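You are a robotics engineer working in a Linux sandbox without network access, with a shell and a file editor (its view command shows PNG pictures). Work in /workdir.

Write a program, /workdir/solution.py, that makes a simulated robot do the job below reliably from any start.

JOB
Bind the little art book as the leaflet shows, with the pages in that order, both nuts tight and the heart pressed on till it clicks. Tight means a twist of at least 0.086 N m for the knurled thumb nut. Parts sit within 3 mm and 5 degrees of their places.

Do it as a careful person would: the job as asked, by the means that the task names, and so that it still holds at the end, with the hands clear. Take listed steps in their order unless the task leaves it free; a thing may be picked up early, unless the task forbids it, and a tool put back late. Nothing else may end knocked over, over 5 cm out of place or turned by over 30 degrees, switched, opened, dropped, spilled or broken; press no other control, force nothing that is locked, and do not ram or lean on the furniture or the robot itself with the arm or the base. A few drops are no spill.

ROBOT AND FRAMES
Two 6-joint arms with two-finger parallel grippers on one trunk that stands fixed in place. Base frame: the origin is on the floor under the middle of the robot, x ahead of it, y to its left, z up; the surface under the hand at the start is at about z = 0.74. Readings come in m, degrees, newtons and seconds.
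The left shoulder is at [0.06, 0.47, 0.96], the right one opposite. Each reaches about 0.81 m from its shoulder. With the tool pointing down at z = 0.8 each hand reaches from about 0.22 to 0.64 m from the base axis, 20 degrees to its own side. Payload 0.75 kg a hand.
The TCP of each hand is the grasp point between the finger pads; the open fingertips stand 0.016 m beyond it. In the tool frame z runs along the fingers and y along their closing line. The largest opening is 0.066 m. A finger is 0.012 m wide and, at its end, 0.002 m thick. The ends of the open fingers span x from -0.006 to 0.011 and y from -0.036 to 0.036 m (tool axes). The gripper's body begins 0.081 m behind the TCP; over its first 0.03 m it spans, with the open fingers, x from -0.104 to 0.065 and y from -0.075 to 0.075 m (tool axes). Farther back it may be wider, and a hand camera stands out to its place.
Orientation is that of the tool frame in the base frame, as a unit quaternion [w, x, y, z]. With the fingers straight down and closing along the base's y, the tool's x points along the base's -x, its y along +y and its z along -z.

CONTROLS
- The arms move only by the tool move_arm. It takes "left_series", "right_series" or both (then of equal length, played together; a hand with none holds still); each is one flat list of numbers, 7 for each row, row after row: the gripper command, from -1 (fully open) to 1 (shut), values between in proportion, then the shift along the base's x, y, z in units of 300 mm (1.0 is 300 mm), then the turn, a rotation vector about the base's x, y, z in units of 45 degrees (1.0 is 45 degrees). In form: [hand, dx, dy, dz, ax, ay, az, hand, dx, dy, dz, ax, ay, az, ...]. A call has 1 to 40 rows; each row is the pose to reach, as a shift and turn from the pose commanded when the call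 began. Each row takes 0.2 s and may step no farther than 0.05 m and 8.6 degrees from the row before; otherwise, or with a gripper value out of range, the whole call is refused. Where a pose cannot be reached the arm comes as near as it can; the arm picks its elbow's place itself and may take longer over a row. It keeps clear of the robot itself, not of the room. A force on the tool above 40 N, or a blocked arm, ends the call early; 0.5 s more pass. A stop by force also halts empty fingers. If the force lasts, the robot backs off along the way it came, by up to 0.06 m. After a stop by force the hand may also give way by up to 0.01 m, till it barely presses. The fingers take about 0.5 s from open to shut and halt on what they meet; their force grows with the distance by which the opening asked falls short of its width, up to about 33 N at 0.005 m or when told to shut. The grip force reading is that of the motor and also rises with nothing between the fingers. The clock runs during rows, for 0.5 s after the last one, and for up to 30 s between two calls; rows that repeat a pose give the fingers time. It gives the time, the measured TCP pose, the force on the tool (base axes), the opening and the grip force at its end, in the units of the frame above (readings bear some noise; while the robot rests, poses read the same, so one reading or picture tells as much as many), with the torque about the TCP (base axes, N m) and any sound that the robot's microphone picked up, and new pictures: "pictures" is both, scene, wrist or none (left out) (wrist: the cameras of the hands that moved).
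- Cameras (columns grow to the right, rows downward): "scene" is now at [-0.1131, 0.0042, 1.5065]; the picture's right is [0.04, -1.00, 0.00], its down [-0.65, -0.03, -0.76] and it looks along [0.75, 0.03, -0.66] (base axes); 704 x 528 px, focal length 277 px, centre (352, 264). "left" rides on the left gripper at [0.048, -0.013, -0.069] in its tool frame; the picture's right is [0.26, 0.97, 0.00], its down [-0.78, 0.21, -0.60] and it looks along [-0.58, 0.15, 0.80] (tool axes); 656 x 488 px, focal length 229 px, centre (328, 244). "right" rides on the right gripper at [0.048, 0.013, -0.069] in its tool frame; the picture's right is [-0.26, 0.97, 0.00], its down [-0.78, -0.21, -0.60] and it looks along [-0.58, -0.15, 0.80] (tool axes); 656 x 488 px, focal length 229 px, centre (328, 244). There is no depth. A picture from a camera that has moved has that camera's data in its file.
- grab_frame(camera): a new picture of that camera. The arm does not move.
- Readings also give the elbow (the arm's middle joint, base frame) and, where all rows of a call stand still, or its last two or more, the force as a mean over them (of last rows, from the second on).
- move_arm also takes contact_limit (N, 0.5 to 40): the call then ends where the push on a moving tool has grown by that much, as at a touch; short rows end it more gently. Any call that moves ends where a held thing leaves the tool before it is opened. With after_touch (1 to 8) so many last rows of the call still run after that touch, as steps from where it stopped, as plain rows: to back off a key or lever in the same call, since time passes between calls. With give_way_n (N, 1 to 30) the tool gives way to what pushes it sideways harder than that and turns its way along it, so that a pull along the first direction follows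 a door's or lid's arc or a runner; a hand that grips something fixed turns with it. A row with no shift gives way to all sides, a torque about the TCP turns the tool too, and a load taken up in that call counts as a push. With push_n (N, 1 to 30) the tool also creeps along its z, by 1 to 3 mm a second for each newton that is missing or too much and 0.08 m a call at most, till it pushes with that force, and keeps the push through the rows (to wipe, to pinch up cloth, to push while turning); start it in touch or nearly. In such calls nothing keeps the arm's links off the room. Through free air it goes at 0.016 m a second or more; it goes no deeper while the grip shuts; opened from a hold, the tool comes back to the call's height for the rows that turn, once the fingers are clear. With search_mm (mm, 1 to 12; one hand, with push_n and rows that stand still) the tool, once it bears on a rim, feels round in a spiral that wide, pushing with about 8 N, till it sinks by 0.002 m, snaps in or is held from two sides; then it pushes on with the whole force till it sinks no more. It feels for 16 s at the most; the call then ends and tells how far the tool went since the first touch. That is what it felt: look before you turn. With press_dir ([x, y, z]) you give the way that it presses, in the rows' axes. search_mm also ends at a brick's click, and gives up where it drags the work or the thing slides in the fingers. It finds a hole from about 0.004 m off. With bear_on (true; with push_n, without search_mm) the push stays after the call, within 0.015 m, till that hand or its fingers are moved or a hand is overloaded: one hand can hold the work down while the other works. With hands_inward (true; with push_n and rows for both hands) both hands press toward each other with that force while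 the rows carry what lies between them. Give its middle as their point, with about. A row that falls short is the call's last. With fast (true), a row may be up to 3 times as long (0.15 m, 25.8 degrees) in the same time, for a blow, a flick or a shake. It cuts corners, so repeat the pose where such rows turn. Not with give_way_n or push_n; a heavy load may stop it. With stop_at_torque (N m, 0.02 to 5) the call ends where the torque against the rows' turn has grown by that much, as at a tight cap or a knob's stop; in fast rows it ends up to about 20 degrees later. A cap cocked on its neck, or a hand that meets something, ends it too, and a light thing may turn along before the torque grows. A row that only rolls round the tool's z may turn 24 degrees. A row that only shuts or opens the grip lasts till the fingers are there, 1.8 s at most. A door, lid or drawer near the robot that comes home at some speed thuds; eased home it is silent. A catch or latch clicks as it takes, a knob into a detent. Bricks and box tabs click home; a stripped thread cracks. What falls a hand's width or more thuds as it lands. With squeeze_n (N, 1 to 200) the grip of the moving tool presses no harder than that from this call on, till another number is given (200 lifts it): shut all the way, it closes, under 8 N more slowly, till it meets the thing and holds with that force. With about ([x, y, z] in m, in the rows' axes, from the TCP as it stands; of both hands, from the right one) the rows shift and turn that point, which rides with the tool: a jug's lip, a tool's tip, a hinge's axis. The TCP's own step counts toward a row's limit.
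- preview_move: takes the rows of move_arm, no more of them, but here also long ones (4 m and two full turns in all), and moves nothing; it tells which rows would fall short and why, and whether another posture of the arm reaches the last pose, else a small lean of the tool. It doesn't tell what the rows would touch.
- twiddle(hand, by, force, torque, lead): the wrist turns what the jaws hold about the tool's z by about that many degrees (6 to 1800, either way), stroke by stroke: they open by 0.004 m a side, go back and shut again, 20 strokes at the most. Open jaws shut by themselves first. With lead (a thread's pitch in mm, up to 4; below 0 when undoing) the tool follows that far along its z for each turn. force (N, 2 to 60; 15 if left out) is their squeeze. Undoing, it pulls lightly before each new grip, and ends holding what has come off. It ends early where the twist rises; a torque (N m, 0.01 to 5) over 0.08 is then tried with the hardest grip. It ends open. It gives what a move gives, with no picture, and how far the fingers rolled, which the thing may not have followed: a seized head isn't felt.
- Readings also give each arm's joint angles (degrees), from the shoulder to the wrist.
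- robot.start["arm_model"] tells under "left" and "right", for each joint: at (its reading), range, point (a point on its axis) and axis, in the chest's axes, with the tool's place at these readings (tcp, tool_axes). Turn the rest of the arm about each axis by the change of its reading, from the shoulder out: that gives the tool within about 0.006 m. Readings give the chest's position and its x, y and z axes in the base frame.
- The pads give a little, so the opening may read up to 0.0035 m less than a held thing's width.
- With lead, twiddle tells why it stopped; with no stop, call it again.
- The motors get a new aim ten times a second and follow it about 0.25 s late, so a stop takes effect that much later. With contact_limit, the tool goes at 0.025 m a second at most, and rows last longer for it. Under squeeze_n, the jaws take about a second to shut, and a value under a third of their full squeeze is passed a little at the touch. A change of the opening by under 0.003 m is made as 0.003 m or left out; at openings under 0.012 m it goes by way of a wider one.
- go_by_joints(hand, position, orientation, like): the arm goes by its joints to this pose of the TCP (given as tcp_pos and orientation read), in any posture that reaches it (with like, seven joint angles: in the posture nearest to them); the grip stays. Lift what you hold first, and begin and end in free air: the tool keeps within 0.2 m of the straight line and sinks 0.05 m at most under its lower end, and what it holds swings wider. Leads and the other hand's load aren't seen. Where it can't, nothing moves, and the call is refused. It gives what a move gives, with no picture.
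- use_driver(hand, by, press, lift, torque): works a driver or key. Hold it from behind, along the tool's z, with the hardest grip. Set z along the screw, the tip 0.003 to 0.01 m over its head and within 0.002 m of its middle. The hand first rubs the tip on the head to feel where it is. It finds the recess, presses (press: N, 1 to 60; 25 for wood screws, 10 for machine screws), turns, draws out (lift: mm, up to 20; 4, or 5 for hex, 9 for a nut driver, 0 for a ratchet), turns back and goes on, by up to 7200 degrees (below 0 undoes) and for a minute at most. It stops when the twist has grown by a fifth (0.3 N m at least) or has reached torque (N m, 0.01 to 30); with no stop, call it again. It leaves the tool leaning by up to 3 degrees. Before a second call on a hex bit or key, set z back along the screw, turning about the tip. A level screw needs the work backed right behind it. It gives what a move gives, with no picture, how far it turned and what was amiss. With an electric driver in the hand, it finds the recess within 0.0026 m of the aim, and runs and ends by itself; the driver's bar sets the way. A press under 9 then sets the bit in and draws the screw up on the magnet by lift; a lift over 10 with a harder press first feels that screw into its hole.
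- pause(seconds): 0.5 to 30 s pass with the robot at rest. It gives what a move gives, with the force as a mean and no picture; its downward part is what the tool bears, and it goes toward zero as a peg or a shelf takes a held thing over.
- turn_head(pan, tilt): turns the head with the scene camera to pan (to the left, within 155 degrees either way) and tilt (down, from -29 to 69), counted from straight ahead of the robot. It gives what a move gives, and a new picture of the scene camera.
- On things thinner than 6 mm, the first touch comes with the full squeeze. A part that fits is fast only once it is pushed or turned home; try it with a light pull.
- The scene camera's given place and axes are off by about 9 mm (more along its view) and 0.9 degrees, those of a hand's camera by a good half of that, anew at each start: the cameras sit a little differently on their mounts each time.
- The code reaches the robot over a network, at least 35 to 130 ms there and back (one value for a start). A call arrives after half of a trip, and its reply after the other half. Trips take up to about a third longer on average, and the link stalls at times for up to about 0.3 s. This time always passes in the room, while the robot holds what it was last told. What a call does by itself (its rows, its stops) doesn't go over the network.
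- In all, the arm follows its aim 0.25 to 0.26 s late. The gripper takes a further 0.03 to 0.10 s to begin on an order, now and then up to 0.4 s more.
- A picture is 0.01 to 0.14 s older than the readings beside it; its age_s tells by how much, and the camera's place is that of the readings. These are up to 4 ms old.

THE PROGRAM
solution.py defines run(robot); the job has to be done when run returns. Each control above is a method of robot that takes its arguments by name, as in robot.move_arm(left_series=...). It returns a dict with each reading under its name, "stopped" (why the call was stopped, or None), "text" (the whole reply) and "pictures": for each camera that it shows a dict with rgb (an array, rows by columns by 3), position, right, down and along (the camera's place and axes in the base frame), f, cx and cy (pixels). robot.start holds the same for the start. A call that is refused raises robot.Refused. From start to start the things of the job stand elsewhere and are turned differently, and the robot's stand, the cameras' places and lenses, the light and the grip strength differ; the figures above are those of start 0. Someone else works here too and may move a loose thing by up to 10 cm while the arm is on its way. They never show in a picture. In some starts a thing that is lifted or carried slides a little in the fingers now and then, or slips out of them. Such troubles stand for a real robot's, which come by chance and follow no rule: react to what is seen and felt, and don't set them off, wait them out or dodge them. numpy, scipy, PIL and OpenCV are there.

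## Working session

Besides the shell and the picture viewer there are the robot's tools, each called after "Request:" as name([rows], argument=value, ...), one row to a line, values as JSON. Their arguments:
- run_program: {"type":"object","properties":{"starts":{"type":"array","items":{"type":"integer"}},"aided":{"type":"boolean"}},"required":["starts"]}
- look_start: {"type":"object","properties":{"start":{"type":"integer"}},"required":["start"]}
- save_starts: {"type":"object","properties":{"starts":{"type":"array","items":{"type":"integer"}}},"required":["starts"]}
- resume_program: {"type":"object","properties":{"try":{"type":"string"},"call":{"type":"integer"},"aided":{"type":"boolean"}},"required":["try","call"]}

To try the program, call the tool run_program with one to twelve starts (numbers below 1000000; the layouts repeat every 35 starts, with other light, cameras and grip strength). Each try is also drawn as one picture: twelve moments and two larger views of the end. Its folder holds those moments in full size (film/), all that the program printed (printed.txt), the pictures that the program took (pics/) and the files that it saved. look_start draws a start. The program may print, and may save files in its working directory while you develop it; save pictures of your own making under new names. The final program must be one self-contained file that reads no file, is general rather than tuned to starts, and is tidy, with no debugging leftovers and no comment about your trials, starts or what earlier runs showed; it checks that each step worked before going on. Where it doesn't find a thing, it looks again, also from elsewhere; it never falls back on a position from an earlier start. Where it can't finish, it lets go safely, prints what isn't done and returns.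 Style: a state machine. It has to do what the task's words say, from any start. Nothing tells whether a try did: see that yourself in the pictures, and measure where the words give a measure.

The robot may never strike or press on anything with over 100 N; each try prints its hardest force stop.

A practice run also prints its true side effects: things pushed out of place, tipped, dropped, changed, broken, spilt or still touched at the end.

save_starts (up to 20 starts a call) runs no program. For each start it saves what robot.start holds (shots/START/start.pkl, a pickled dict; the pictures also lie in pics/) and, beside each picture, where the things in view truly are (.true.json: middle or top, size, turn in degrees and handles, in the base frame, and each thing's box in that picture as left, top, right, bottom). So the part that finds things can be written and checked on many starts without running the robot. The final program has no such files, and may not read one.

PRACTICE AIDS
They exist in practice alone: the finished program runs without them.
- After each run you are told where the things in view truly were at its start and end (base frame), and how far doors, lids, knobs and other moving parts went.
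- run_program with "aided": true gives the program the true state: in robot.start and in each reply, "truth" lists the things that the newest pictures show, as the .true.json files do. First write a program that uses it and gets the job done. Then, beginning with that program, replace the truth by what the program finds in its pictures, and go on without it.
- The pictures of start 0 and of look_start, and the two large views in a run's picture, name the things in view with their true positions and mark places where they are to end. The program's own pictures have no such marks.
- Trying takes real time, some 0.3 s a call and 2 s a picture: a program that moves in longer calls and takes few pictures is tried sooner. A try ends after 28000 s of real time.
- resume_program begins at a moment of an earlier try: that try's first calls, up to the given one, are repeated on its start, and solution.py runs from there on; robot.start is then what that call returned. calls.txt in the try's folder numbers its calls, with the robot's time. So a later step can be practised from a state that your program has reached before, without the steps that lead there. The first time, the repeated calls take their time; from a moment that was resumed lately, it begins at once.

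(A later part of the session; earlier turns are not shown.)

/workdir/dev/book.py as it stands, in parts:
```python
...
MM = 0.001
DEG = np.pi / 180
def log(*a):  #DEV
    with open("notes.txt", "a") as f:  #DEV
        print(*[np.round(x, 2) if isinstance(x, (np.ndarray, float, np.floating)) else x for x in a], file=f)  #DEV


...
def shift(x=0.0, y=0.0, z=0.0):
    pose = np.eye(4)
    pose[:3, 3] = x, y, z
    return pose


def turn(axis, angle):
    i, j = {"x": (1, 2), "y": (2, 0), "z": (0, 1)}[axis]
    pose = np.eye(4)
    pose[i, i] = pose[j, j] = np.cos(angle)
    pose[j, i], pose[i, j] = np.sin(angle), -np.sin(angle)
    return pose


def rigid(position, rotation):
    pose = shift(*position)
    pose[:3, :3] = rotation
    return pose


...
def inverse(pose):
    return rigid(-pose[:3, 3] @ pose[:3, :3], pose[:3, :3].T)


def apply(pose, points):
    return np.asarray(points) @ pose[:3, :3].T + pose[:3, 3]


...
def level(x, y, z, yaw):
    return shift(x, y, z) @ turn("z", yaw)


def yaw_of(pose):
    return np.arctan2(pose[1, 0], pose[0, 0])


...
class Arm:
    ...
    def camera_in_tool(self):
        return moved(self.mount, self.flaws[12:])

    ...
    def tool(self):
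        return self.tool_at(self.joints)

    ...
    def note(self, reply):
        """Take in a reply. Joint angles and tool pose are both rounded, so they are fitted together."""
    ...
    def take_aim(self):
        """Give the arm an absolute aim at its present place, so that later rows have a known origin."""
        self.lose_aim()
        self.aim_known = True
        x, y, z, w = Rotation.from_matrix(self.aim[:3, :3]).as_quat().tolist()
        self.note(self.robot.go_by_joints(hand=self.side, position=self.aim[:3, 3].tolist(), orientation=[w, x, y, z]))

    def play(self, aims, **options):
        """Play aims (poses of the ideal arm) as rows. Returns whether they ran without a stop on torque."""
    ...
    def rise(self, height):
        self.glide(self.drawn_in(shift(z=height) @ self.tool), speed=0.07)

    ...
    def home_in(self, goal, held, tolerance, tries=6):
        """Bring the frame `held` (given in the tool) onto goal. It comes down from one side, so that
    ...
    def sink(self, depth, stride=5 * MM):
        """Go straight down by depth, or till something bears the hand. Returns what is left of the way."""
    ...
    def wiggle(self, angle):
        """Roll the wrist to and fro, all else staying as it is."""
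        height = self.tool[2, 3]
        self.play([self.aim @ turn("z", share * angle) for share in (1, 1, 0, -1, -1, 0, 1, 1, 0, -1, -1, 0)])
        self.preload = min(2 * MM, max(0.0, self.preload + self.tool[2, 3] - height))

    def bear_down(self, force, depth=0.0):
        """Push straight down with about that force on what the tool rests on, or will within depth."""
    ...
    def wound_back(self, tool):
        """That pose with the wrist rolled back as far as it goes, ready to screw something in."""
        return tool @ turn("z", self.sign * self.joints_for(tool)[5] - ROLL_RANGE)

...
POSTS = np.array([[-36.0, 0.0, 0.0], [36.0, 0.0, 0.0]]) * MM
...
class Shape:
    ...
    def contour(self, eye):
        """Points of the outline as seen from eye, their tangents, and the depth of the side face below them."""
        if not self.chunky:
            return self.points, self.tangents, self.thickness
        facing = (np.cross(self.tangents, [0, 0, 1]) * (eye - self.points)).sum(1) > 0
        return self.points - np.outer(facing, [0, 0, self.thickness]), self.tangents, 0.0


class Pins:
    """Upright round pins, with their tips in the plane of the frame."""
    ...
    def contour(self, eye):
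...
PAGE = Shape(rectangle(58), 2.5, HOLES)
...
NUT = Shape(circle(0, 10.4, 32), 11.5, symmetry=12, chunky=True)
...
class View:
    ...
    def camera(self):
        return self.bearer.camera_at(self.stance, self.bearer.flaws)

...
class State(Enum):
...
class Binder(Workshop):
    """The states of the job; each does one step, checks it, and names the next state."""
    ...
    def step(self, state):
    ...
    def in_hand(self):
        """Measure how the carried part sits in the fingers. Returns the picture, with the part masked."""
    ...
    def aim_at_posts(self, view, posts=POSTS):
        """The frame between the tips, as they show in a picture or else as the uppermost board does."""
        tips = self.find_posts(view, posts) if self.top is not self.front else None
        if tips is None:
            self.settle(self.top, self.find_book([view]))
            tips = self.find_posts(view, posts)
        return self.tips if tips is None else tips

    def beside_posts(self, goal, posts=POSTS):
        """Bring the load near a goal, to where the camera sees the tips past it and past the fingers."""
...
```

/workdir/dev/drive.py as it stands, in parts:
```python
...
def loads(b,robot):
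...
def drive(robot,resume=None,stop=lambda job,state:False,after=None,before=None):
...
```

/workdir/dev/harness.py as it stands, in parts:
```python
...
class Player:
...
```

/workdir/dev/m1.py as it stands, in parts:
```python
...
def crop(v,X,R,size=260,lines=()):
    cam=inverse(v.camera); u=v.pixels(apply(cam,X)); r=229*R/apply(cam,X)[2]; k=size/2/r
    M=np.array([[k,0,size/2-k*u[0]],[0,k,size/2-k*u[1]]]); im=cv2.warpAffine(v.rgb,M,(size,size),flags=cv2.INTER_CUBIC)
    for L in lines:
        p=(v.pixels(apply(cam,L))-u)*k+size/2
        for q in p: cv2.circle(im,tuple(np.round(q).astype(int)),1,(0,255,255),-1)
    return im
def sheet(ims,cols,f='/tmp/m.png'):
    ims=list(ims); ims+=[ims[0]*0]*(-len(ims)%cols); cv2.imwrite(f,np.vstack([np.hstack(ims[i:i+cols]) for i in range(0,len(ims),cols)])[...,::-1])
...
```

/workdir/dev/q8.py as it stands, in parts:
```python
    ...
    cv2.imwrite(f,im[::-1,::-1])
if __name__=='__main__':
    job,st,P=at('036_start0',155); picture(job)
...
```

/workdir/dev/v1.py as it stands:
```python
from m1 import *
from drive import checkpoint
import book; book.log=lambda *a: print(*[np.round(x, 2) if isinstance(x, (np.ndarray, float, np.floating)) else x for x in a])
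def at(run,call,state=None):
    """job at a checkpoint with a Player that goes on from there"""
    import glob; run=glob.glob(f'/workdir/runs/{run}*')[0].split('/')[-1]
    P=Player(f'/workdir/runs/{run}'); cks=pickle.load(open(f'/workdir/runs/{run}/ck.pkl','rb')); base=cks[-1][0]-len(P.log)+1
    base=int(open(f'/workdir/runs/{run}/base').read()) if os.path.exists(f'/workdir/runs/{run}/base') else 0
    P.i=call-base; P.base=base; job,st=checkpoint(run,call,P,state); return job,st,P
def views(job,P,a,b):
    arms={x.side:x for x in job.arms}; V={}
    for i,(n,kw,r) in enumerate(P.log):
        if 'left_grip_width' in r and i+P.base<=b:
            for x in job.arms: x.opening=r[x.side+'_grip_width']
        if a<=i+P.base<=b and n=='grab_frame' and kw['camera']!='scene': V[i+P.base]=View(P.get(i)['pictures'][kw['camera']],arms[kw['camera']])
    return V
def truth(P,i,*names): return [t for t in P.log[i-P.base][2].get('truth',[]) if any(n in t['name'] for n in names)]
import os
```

```bash
cd /workdir/dev; cat > n7.py <<'EOF'
from v1 import *
import book,glob; book.log=lambda *a:None
from harness import End
class Stop(BaseException): pass
def cases(pat='038'):
    for d in sorted(glob.glob(f'/workdir/runs/{pat}*')):
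        run=d.split('/')[-1]; cks=pickle.load(open(d+'/ck.pkl','rb'))
        for (n,s,b),nx in zip(cks,cks[1:]):
            if s=='SCREW' and nx[1]=='PLAN':
                P=Player(d); P.i=n; P.base=0
                from drive import loads
                job,st=loads(b,P); got={'V':[]}; of=job.find_posts; oi=job.in_hand
                def ih():
                    v=oi(); got['V'].append(v); return v
                def fp(view,posts):
                    got['before']=job.tips; r=of(view,posts); got.update(view=view,post=posts,tips=job.tips); raise Stop
                job.find_posts=fp; job.in_hand=ih
                try: job.step(st)
                except Stop: pass
                del job.find_posts, job.in_hand
                yield run,n,job,got,P
if __name__=='__main__':
    ims=[]
    for run,n,job,g,P in cases():
        v=g['view']; pins=Pins(g['post'],2.2*MM,5*MM); pts=lambda T:apply(T,pins.contour(apply(inverse(T),v.camera[:3,3]))[0])
        im=crop(v,apply(g['tips'],g['post'][0])-[0,0,.002],.009,190,[pts(g['tips'])]); cv2.putText(im,f'{run[9:]}:{n}',(3,14),0,.5,(255,255,0)); ims.append(im)
        load=v.camera@inverse(job.arm.camera_in_tool())@job.held
        ims.append(crop(v,load[:3,3]-[0,0,.005],.02,190,[apply(load,NUT.contour(apply(inverse(load),v.camera[:3,3]))[0])]))
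    sheet(ims,8)
EOF
python3 n7.py
```

```text
(no output)
```

View /tmp/m.png

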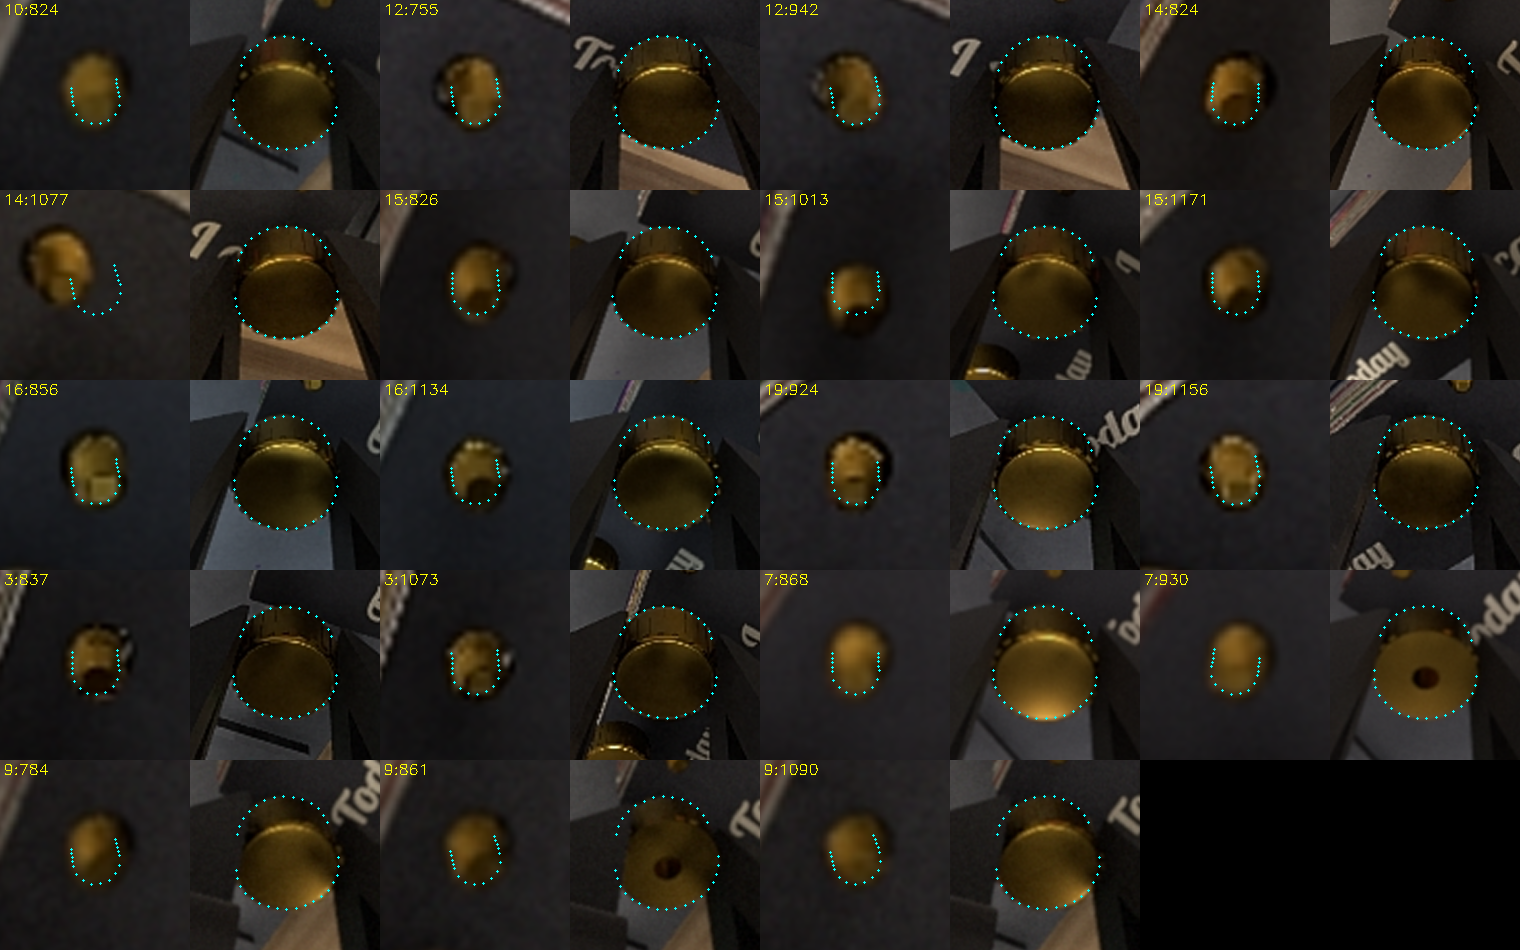

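```bash
cd /workdir
cat > solution.py <<'EOF'
import sys; sys.path.insert(0,'/workdir/dev')
from drive import *
import book
def before(job,state):
    orig=Binder.next_parts
    def nxt(s):
        parts,places=orig(s)
        if parts[0].shape is PAGE:
            seat=s.tips@shift(z=NUT.thickness-.005)
            return s.nuts,[seat@shift(*POSTS[0])@turn('z',y*DEG) for y in range(0,360,15)]
        return parts,places
    Binder.next_parts=nxt
def after(job):
    arm,post=job.arm,POSTS[0]
    seat=shift(*post)@shift(z=NUT.thickness)
    over=inverse(job.tips)@arm.wound_back(job.tips@seat@inverse(job.held))@turn('z',25*DEG)@job.held
    def rel(goal): return (inverse(goal)@job.load)[:3,3]*1000
    trials=[('touch',0,5),('touch',0,0),('touch',1,0),('touch',-1,0),('touch',0,1),('touch',0,-1),('touch',0,-5),('touch',2,0),('touch',-2,0),('touch',0,2),('touch',0,-2),
            ('search',0,0),('search',2,0),('search',0,2.5),('search',-2,-1),('touch',0,5)]
    ax=(inverse(job.held)[:3,:3])
    for kind,dx,dy in trials:
        job.beside_posts(job.tips@over,post[None])
        tips=job.aim_at_posts(job.in_hand(),post[None])
        goal=tips@over@rigid([0,0,0],level(0,0,0,yaw_of(inverse(job.held)))[:3,:3])
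        load=lambda:(inverse(goal)@job.load)[:3,3]*1000
        arm.home_in(shift(z=2*MM)@goal@shift(dx*MM,dy*MM)@inverse(goal)@tips@over,job.held,.6*MM,tries=3)
        a=load(); arm.sink(8*MM,1.5*MM); b=load(); f=arm.force.copy()
        if kind=='touch':
            arm.bear_down(6); c=load(); arm.wiggle(8*DEG); d=load()
            log('EXP',kind,dx,dy,a,b,f[2],c,arm.force[2],d,'toolz',arm.tool[2,3]*1000)
        else:
            arm.play([arm.aim]*3,push_n=8,search_mm=4) if False else None
            r=job.robot.move_arm(**{arm.side+'_series':[1.,0,0,0,0,0,0]*3},push_n=8,search_mm=4); arm.note(r)
            log('EXP',kind,dx,dy,a,b,f[2],load(),arm.force,r['stopped'],[l for l in r['text'].split('\n') if not l.startswith(('left','right','chest','head'))])
            arm.take_aim()
        arm.rise(20*MM)
def run(robot): drive(robot,before=before,after=after,stop=lambda job,state:state is State.SCREW)
EOF
```

```text
(no output)
```

Request:
run_program(starts=[7,19,14], aided=true)

```text
start 7: the program ran to its end; ended at 476 s after 338 calls; force stops 0; side effects: bind nut1 is still touched; picture: runs/039_start7/film.png
truly, at the start (base frame, m): back cover middle [0.375, 0.269, 0.777], turned -82.0 degrees; painted page middle [0.388, 0.425, 0.756], turned -90.0 degrees; spacer strip middle [0.237, -0.066, 0.755], turned -92.0 degrees; painted page middle [0.292, 0.572, 0.756], turned -94.0 degrees; spacer strip middle [0.283, -0.068, 0.755], turned -92.0 degrees; painted page middle [0.379, 0.075, 0.756], turned -90.0 degrees; spacer strip middle [0.329, -0.069, 0.755], turned -92.0 degrees; painted page middle [0.492, 0.567, 0.756], turned -94.0 degrees; spacer strip middle [0.375, -0.07, 0.755], turned -92.0 degrees; painted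 page middle [0.279, 0.078, 0.756], turned -90.0 degrees; spacer strip middle [0.421, -0.071, 0.755], turned -92.0 degrees; painted page middle [0.288, 0.428, 0.756], turned -94.0 degrees; spacer strip middle [0.467, -0.072, 0.755], turned -92.0 degrees; painted page middle [0.392, 0.57, 0.756], turned -90.0 degrees; spacer strip middle [0.513, -0.074, 0.755], turned -92.0 degrees; front cover middle [0.479, 0.072, 0.757], turned -92.0 degrees
truly, at the end (base frame, m): back cover middle [0.407, 0.285, 0.8], turned -36.0 degrees; painted page middle [0.388, 0.425, 0.756], turned -90.0 degrees; spacer strip middle [0.237, -0.066, 0.755], turned -92.0 degrees; painted page middle [0.292, 0.572, 0.756], turned -94.0 degrees; spacer strip middle [0.283, -0.068, 0.755], turned -92.0 degrees; painted page middle [0.379, 0.075, 0.756], turned -90.0 degrees; spacer strip middle [0.329, -0.069, 0.755], turned -92.0 degrees; painted page middle [0.492, 0.567, 0.756], turned -94.0 degrees; spacer strip middle [0.375, -0.07, 0.755], turned -92.0 degrees; painted page middle [0.279, 0.078, 0.756], turned -90.0 degrees; spacer strip middle [0.421, -0.071, 0.755], turned -92.0 degrees; painted page middle [0.288, 0.427, 0.756], turned -94.0 degrees; spacer strip middle [0.467, -0.072, 0.755], turned -92.0 degrees; painted page middle [0.392, 0.57, 0.756], turned -90.0 degrees; spacer strip middle [0.513, -0.074, 0.755], turned -92.0 degrees; front cover middle [0.479, 0.072, 0.757], turned -92.0 degrees
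e "/workdir/dev/book.py", line 1812, in aim_at_posts
    self.settle(self.top, self.find_book([view]))
                          ~~~~~~~~~~~~~~^^^^^^^^
  File "/workdir/dev/book.py", line 1805, in find_book
    raise Setback("the book is not where it was")
book.Setback: the book is not where it was

start 19: the program ran to its end; ended at 338 s after 201 calls; force stops 0; side effects: bind nut0 is still touched; picture: runs/039_start19/film.png
truly, at the start (base frame, m): back cover middle [0.503, 0.22, 0.777], turned -78.0 degrees; painted page middle [0.446, 0.385, 0.756], turned -89.0 degrees; spacer strip middle [0.301, -0.108, 0.755], turned -91.0 degrees; painted page middle [0.348, 0.531, 0.756], turned -93.0 degrees; spacer strip middle [0.347, -0.109, 0.755], turned -91.0 degrees; painted page middle [0.441, 0.035, 0.756], turned -89.0 degrees; spacer strip middle [0.393, -0.11, 0.755], turned -91.0 degrees; painted page middle [0.548, 0.528, 0.756], turned -93.0 degrees; spacer strip middle [0.439, -0.11, 0.755], turned -91.0 degrees; painted page middle [0.341, 0.036, 0.756], turned -89.0 degrees; spacer strip middle [0.485, -0.111, 0.755], turned -91.0 degrees; painted page middle [0.346, 0.386, 0.756], turned -93.0 degrees; spacer strip middle [0.531, -0.112, 0.755], turned -91.0 degrees; painted page middle [0.448, 0.53, 0.756], turned -89.0 degrees; spacer strip middle [0.577, -0.112, 0.755], turned -91.0 degrees; front cover middle [0.541, 0.033, 0.757], turned -91.0 degrees
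truly, at the end (base frame, m): back cover middle [0.404, 0.255, 0.777], turned -86.0 degrees; painted page middle [0.446, 0.385, 0.756], turned -89.0 degrees; spacer strip middle [0.301, -0.108, 0.755], turned -91.0 degrees; painted page middle [0.348, 0.531, 0.756], turned -93.0 degrees; spacer strip middle [0.347, -0.109, 0.755], turned -91.0 degrees; painted page middle [0.441, 0.035, 0.756], turned -89.0 degrees; spacer strip middle [0.393, -0.11, 0.755], turned -91.0 degrees; painted page middle [0.548, 0.528, 0.756], turned -93.0 degrees; spacer strip middle [0.439, -0.11, 0.755], turned -91.0 degrees; painted page middle [0.341, 0.036, 0.756], turned -89.0 degrees; spacer strip middle [0.485, -0.111, 0.755], turned -91.0 degrees; painted page middle [0.346, 0.386, 0.756], turned -93.0 degrees; spacer strip middle [0.531, -0.112, 0.755], turned -91.0 degrees; painted page middle [0.448, 0.53, 0.756], turned -89.0 degrees; spacer strip middle [0.577, -0.112, 0.755], turned -91.0 degrees; front cover middle [0.541, 0.033, 0.757], turned -91.0 degrees
rkdir/dev/book.py", line 1818, in beside_posts
    view, relief = self.in_hand(), self.relief()
                   ~~~~~~~~~~~~^^
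  File "/workdir/dev/book.py", line 1745, in in_hand
    raise Setback("the " + part.name + " does not show in the hand")
book.Setback: the nut does not show in the hand

start 14: the program ran to its end; ended at 585 s after 428 calls; force stops 0; side effects: bind nut0 is still touched; picture: runs/039_start14/film.png
truly, at the start (base frame, m): back cover middle [0.446, 0.081, 0.777], turned 142.0 degrees; painted page middle [0.448, 0.263, 0.756], turned -88.0 degrees; spacer strip middle [0.308, -0.231, 0.755], turned -90.0 degrees; painted page middle [0.348, 0.408, 0.756], turned -92.0 degrees; spacer strip middle [0.354, -0.232, 0.755], turned -90.0 degrees; painted page middle [0.447, -0.087, 0.756], turned -88.0 degrees; spacer strip middle [0.4, -0.232, 0.755], turned -90.0 degrees; painted page middle [0.548, 0.408, 0.756], turned -92.0 degrees; spacer strip middle [0.446, -0.232, 0.755], turned -90.0 degrees; painted page middle [0.347, -0.087, 0.756], turned -88.0 degrees; spacer strip middle [0.492, -0.232, 0.755], turned -90.0 degrees; painted page middle [0.348, 0.263, 0.756], turned -92.0 degrees; spacer strip middle [0.538, -0.232, 0.755], turned -90.0 degrees; painted page middle [0.448, 0.408, 0.756], turned -88.0 degrees; spacer strip middle [0.584, -0.232, 0.755], turned -90.0 degrees; front cover middle [0.547, -0.087, 0.757], turned -90.0 degrees
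truly, at the end (base frame, m): back cover middle [0.338, 0.058, 0.802], turned -73.0 degrees; painted page middle [0.448, 0.263, 0.756], turned -88.0 degrees; spacer strip middle [0.308, -0.232, 0.755], turned -90.0 degrees; painted page middle [0.348, 0.408, 0.756], turned -92.0 degrees; spacer strip middle [0.354, -0.232, 0.755], turned -90.0 degrees; painted page middle [0.447, -0.087, 0.756], turned -88.0 degrees; spacer strip middle [0.4, -0.232, 0.755], turned -90.0 degrees; painted page middle [0.548, 0.408, 0.756], turned -92.0 degrees; spacer strip middle [0.446, -0.232, 0.755], turned -90.0 degrees; painted page middle [0.347, -0.087, 0.756], turned -88.0 degrees; spacer strip middle [0.492, -0.232, 0.755], turned -90.0 degrees; painted page middle [0.348, 0.263, 0.756], turned -92.0 degrees; spacer strip middle [0.538, -0.232, 0.755], turned -90.0 degrees; painted page middle [0.448, 0.408, 0.756], turned -88.0 degrees; spacer strip middle [0.584, -0.233, 0.755], turned -90.0 degrees; front cover middle [0.547, -0.087, 0.757], turned -90.0 degrees
e "/workdir/dev/book.py", line 1812, in aim_at_posts
    self.settle(self.top, self.find_book([view]))
                          ~~~~~~~~~~~~~~^^^^^^^^
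  File "/workdir/dev/book.py", line 1805, in find_book
    raise Setback("the book is not where it was")
book.Setback: the book is not where it was
```

```bash
cd /workdir; ls; wc -l src/*.py
```

```text
dev
old
pics
runs
shots
solution.py
src
start0
   425 src/a_core.py
   140 src/b_parts.py
   335 src/c_vision.py
    45 src/d_room.py
   315 src/e_work.py
   245 src/f_plan.py
   590 src/g_job.py
  2095 total
```

```bash
cd /workdir; cat solution.py; grep EXP runs/039_start*/notes.txt | cut -c1-330
```

```text
import sys; sys.path.insert(0,'/workdir/dev')
from drive import *
import book
def before(job,state):
    orig=Binder.next_parts
    def nxt(s):
        parts,places=orig(s)
        if parts[0].shape is PAGE:
            seat=s.tips@shift(z=NUT.thickness-.005)
            return s.nuts,[seat@shift(*POSTS[0])@turn('z',y*DEG) for y in range(0,360,15)]
        return parts,places
    Binder.next_parts=nxt
def after(job):
    arm,post=job.arm,POSTS[0]
    seat=shift(*post)@shift(z=NUT.thickness)
    over=inverse(job.tips)@arm.wound_back(job.tips@seat@inverse(job.held))@turn('z',25*DEG)@job.held
    def rel(goal): return (inverse(goal)@job.load)[:3,3]*1000
    trials=[('touch',0,5),('touch',0,0),('touch',1,0),('touch',-1,0),('touch',0,1),('touch',0,-1),('touch',0,-5),('touch',2,0),('touch',-2,0),('touch',0,2),('touch',0,-2),
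            ('search',0,0),('search',2,0),('search',0,2.5),('search',-2,-1),('touch',0,5)]
    ax=(inverse(job.held)[:3,:3])
    for kind,dx,dy in trials:
        job.beside_posts(job.tips@over,post[None])
        tips=job.aim_at_posts(job.in_hand(),post[None])
        goal=tips@over@rigid([0,0,0],level(0,0,0,yaw_of(inverse(job.held)))[:3,:3])
        load=lambda:(inverse(goal)@job.load)[:3,3]*1000
        arm.home_in(shift(z=2*MM)@goal@shift(dx*MM,dy*MM)@inverse(goal)@tips@over,job.held,.6*MM,tries=3)
        a=load(); arm.sink(8*MM,1.5*MM); b=load(); f=arm.force.copy()
        if kind=='touch':
            arm.bear_down(6); c=load(); arm.wiggle(8*DEG); d=load()
            log('EXP',kind,dx,dy,a,b,f[2],c,arm.force[2],d,'toolz',arm.tool[2,3]*1000)
        else:
            arm.play([arm.aim]*3,push_n=8,search_mm=4) if False else None
            r=job.robot.move_arm(**{arm.side+'_series':[1.,0,0,0,0,0,0]*3},push_n=8,search_mm=4); arm.note(r)
            log('EXP',kind,dx,dy,a,b,f[2],load(),arm.force,r['stopped'],[l for l in r['text'].split('\n') if not l.startswith(('left','right','chest','head'))])
            arm.take_aim()
        arm.rise(20*MM)
def run(robot): drive(robot,before=before,after=after,stop=lambda job,state:state is State.SCREW)
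runs/039_start14/notes.txt:EXP touch 0 5 [0.26 4.52 1.24] [0.08 5.74 1.16] 8.2 [0.14 5.33 1.06] 4.7 [0.23 5.43 1.07] toolz 824.92
runs/039_start14/notes.txt:EXP touch 0 0 [0.04 0.15 1.79] [-0.5   1.32 -1.72] 8.4 [-0.41  1.33 -1.72] 2.9 [-0.82  1.36 -1.72] toolz 822.69
runs/039_start14/notes.txt:EXP touch 1 0 [0.77 0.32 1.74] [0.98 1.1  0.12] 7.3 [0.99 0.99 0.13] 5.3 [1.19 1.13 0.23] toolz 824.92
runs/039_start14/notes.txt:EXP touch -1 0 [-0.51 -0.11  2.39] [-0.65  0.41 -1.93] 8.7 [-0.54  0.32 -1.92] 3.3 [-0.81  0.07 -2.12] toolz 822.33
runs/039_start14/notes.txt:EXP touch 0 1 [0.04 0.43 1.41] [ 0.24  0.83 -2.59] 8.7 [ 0.33  0.83 -2.58] 5.3 [ 0.55  0.87 -2.67] toolz 822.06
runs/039_start14/notes.txt:EXP touch 0 -1 [ 0.11 -1.11  1.31] [-0.18 -0.43 -1.89] 7.5 [-0.17 -0.43 -2.01] 4.6 [-0.37 -0.37 -2.01] toolz 822.22
runs/039_start14/notes.txt:EXP touch 0 -5 [ 0.52 -4.94  2.04] [ 0.63 -4.09 -0.17] 8.9 [ 0.41 -4.64 -0.07] 5.1 [ 1.03 -4.14 -0.15] toolz 824.25
runs/039_start14/notes.txt:EXP touch 2 0 [1.46 0.12 1.7 ] [1.82 0.52 0.01] 6.3 [1.93 0.44 0.11] 3.9 [2.4  0.18 0.13] toolz 824.07
runs/039_start14/notes.txt:EXP touch -2 0 [-2.65 -0.4   1.99] [-2.67  0.7  -1.93] 8.1 [-2.67  0.7  -1.83] 5.1 [-2.35  0.64 -1.92] toolz 821.9
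runs/039_start14/notes.txt:EXP touch 0 2 [-0.07  2.06  1.64] [ 0.29  3.04 -0.25] 8.9 [-0.06  2.67 -0.16] 3.8 [ 0.16  3.2  -0.26] toolz 824.11
runs/039_start14/notes.txt:EXP touch 0 -2 [-0.41 -1.63  1.87] [-1.74 -0.67 -2.07] 8.9 [-1.54 -0.62 -2.07] 5.8 [-2.39 -1.22 -2.08] toolz 821.88
runs/039_start14/notes.txt:EXP search 0 0 [-0.04 -0.1   1.65] [-0.31 -0.09 -2.45] 7.0 [ 3.71  3.12 -5.71] [ 0.7 -0.7  9.2] None ['t: 580.9', 'the left tool went since the first touch: [0.0025, -0.0044, -0.0033]']
runs/039_start19/notes.txt:EXP touch 0 5 [-0.37  4.85  1.19] [ 0.12  5.89 -0.25] 8.6 [-0.01  5.5  -0.24] 4.4 [-0.34  5.83 -0.13] toolz 825.65
runs/039_start19/notes.txt:EXP touch 0 0 [-0.31  0.43  2.25] [-0.71  0.73 -2.17] 8.7 [-0.67  0.83 -2.07] 4.4 [-0.92  1.02 -2.07] toolz 823.53
runs/039_start7/notes.txt:EXP touch 0 5 [-0.27  4.81  2.25] [-0.21  5.79 -0.17] 9.1 [-0.14  5.65 -0.27] 5.7 [0.45 5.97 0.03] toolz 824.85
runs/039_start7/notes.txt:EXP touch 0 0 [-0.2   0.48  2.51] [-0.46  1.45 -0.93] 9.8 [-0.42  0.98 -0.81] 5.4 [ 0.13  1.87 -0.92] toolz 824.69
runs/039_start7/notes.txt:EXP touch 1 0 [1.22 0.34 2.23] [ 0.21  0.4  -3.15] 6.8 [ 0.19  0.3  -3.15] 3.0 [-0.09 -0.7  -3.13] toolz 822.56
runs/039_start7/notes.txt:EXP touch -1 0 [-1.09  0.01  2.29] [-1.48  0.74 -1.85] 9.4 [-1.54  0.33 -1.83] 3.3 [-1.1   0.44 -1.81] toolz 824.56
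runs/039_start7/notes.txt:EXP touch 0 1 [0.13 0.55 2.23] [-0.09  0.91 -1.3 ] 7.3 [-0.1   0.79 -1.28] 4.0 [ 0.25  0.5  -1.17] toolz 824.63
runs/039_start7/notes.txt:EXP touch 0 -1 [-0.03 -0.88  1.68] [ 0.28 -0.35 -3.44] 5.1 [ 0.29 -0.39 -3.43] 3.2 [-0.09 -0.87 -3.33] toolz 822.6
runs/039_start7/notes.txt:EXP touch 0 -5 [-0.17 -5.08  1.82] [ 0.17 -3.62 -1.82] 9.7 [ 0.25 -3.75 -1.83] 4.0 [ 0.64 -4.41 -1.51] toolz 824.63
runs/039_start7/notes.txt:EXP touch 2 0 [2.79 0.16 1.68] [ 3.21  1.02 -3.92] 9.6 [ 3.24  1.08 -3.83] 3.0 [ 3.15  0.61 -3.82] toolz 822.16
runs/039_start7/notes.txt:EXP touch -2 0 [-1.87 -0.25  2.44] [-1.48  1.24 -1.59] 13.5 [-1.39  0.99 -1.5 ] 3.2 [-1.13  0.79 -1.41] toolz 824.39
runs/039_start7/notes.txt:EXP touch 0 2 [-0.2   1.5   2.48] [-0.43  2.36 -1.65] 10.9 [-0.31  2.33 -1.54] 3.8 [-0.22  1.74 -1.44] toolz 824.48
runs/039_start7/notes.txt:EXP touch 0 -2 [-0.27 -1.55  1.84] [-0.62 -0.7  -1.63] 10.0 [-0.79 -1.26 -1.43] 4.4 [-0.28 -0.75 -1.52] toolz 824.54
runs/039_start7/notes.txt:EXP search 0 0 [0.11 0.15 2.04] [ 0.04  1.47 -1.7 ] 10.1 [ 2.53  4.03 -5.11] [0.1 3.7 6.3] None ['t: 471.5', 'the left tool went since the first touch: [0.0029, -0.0017, -0.0035]']
```

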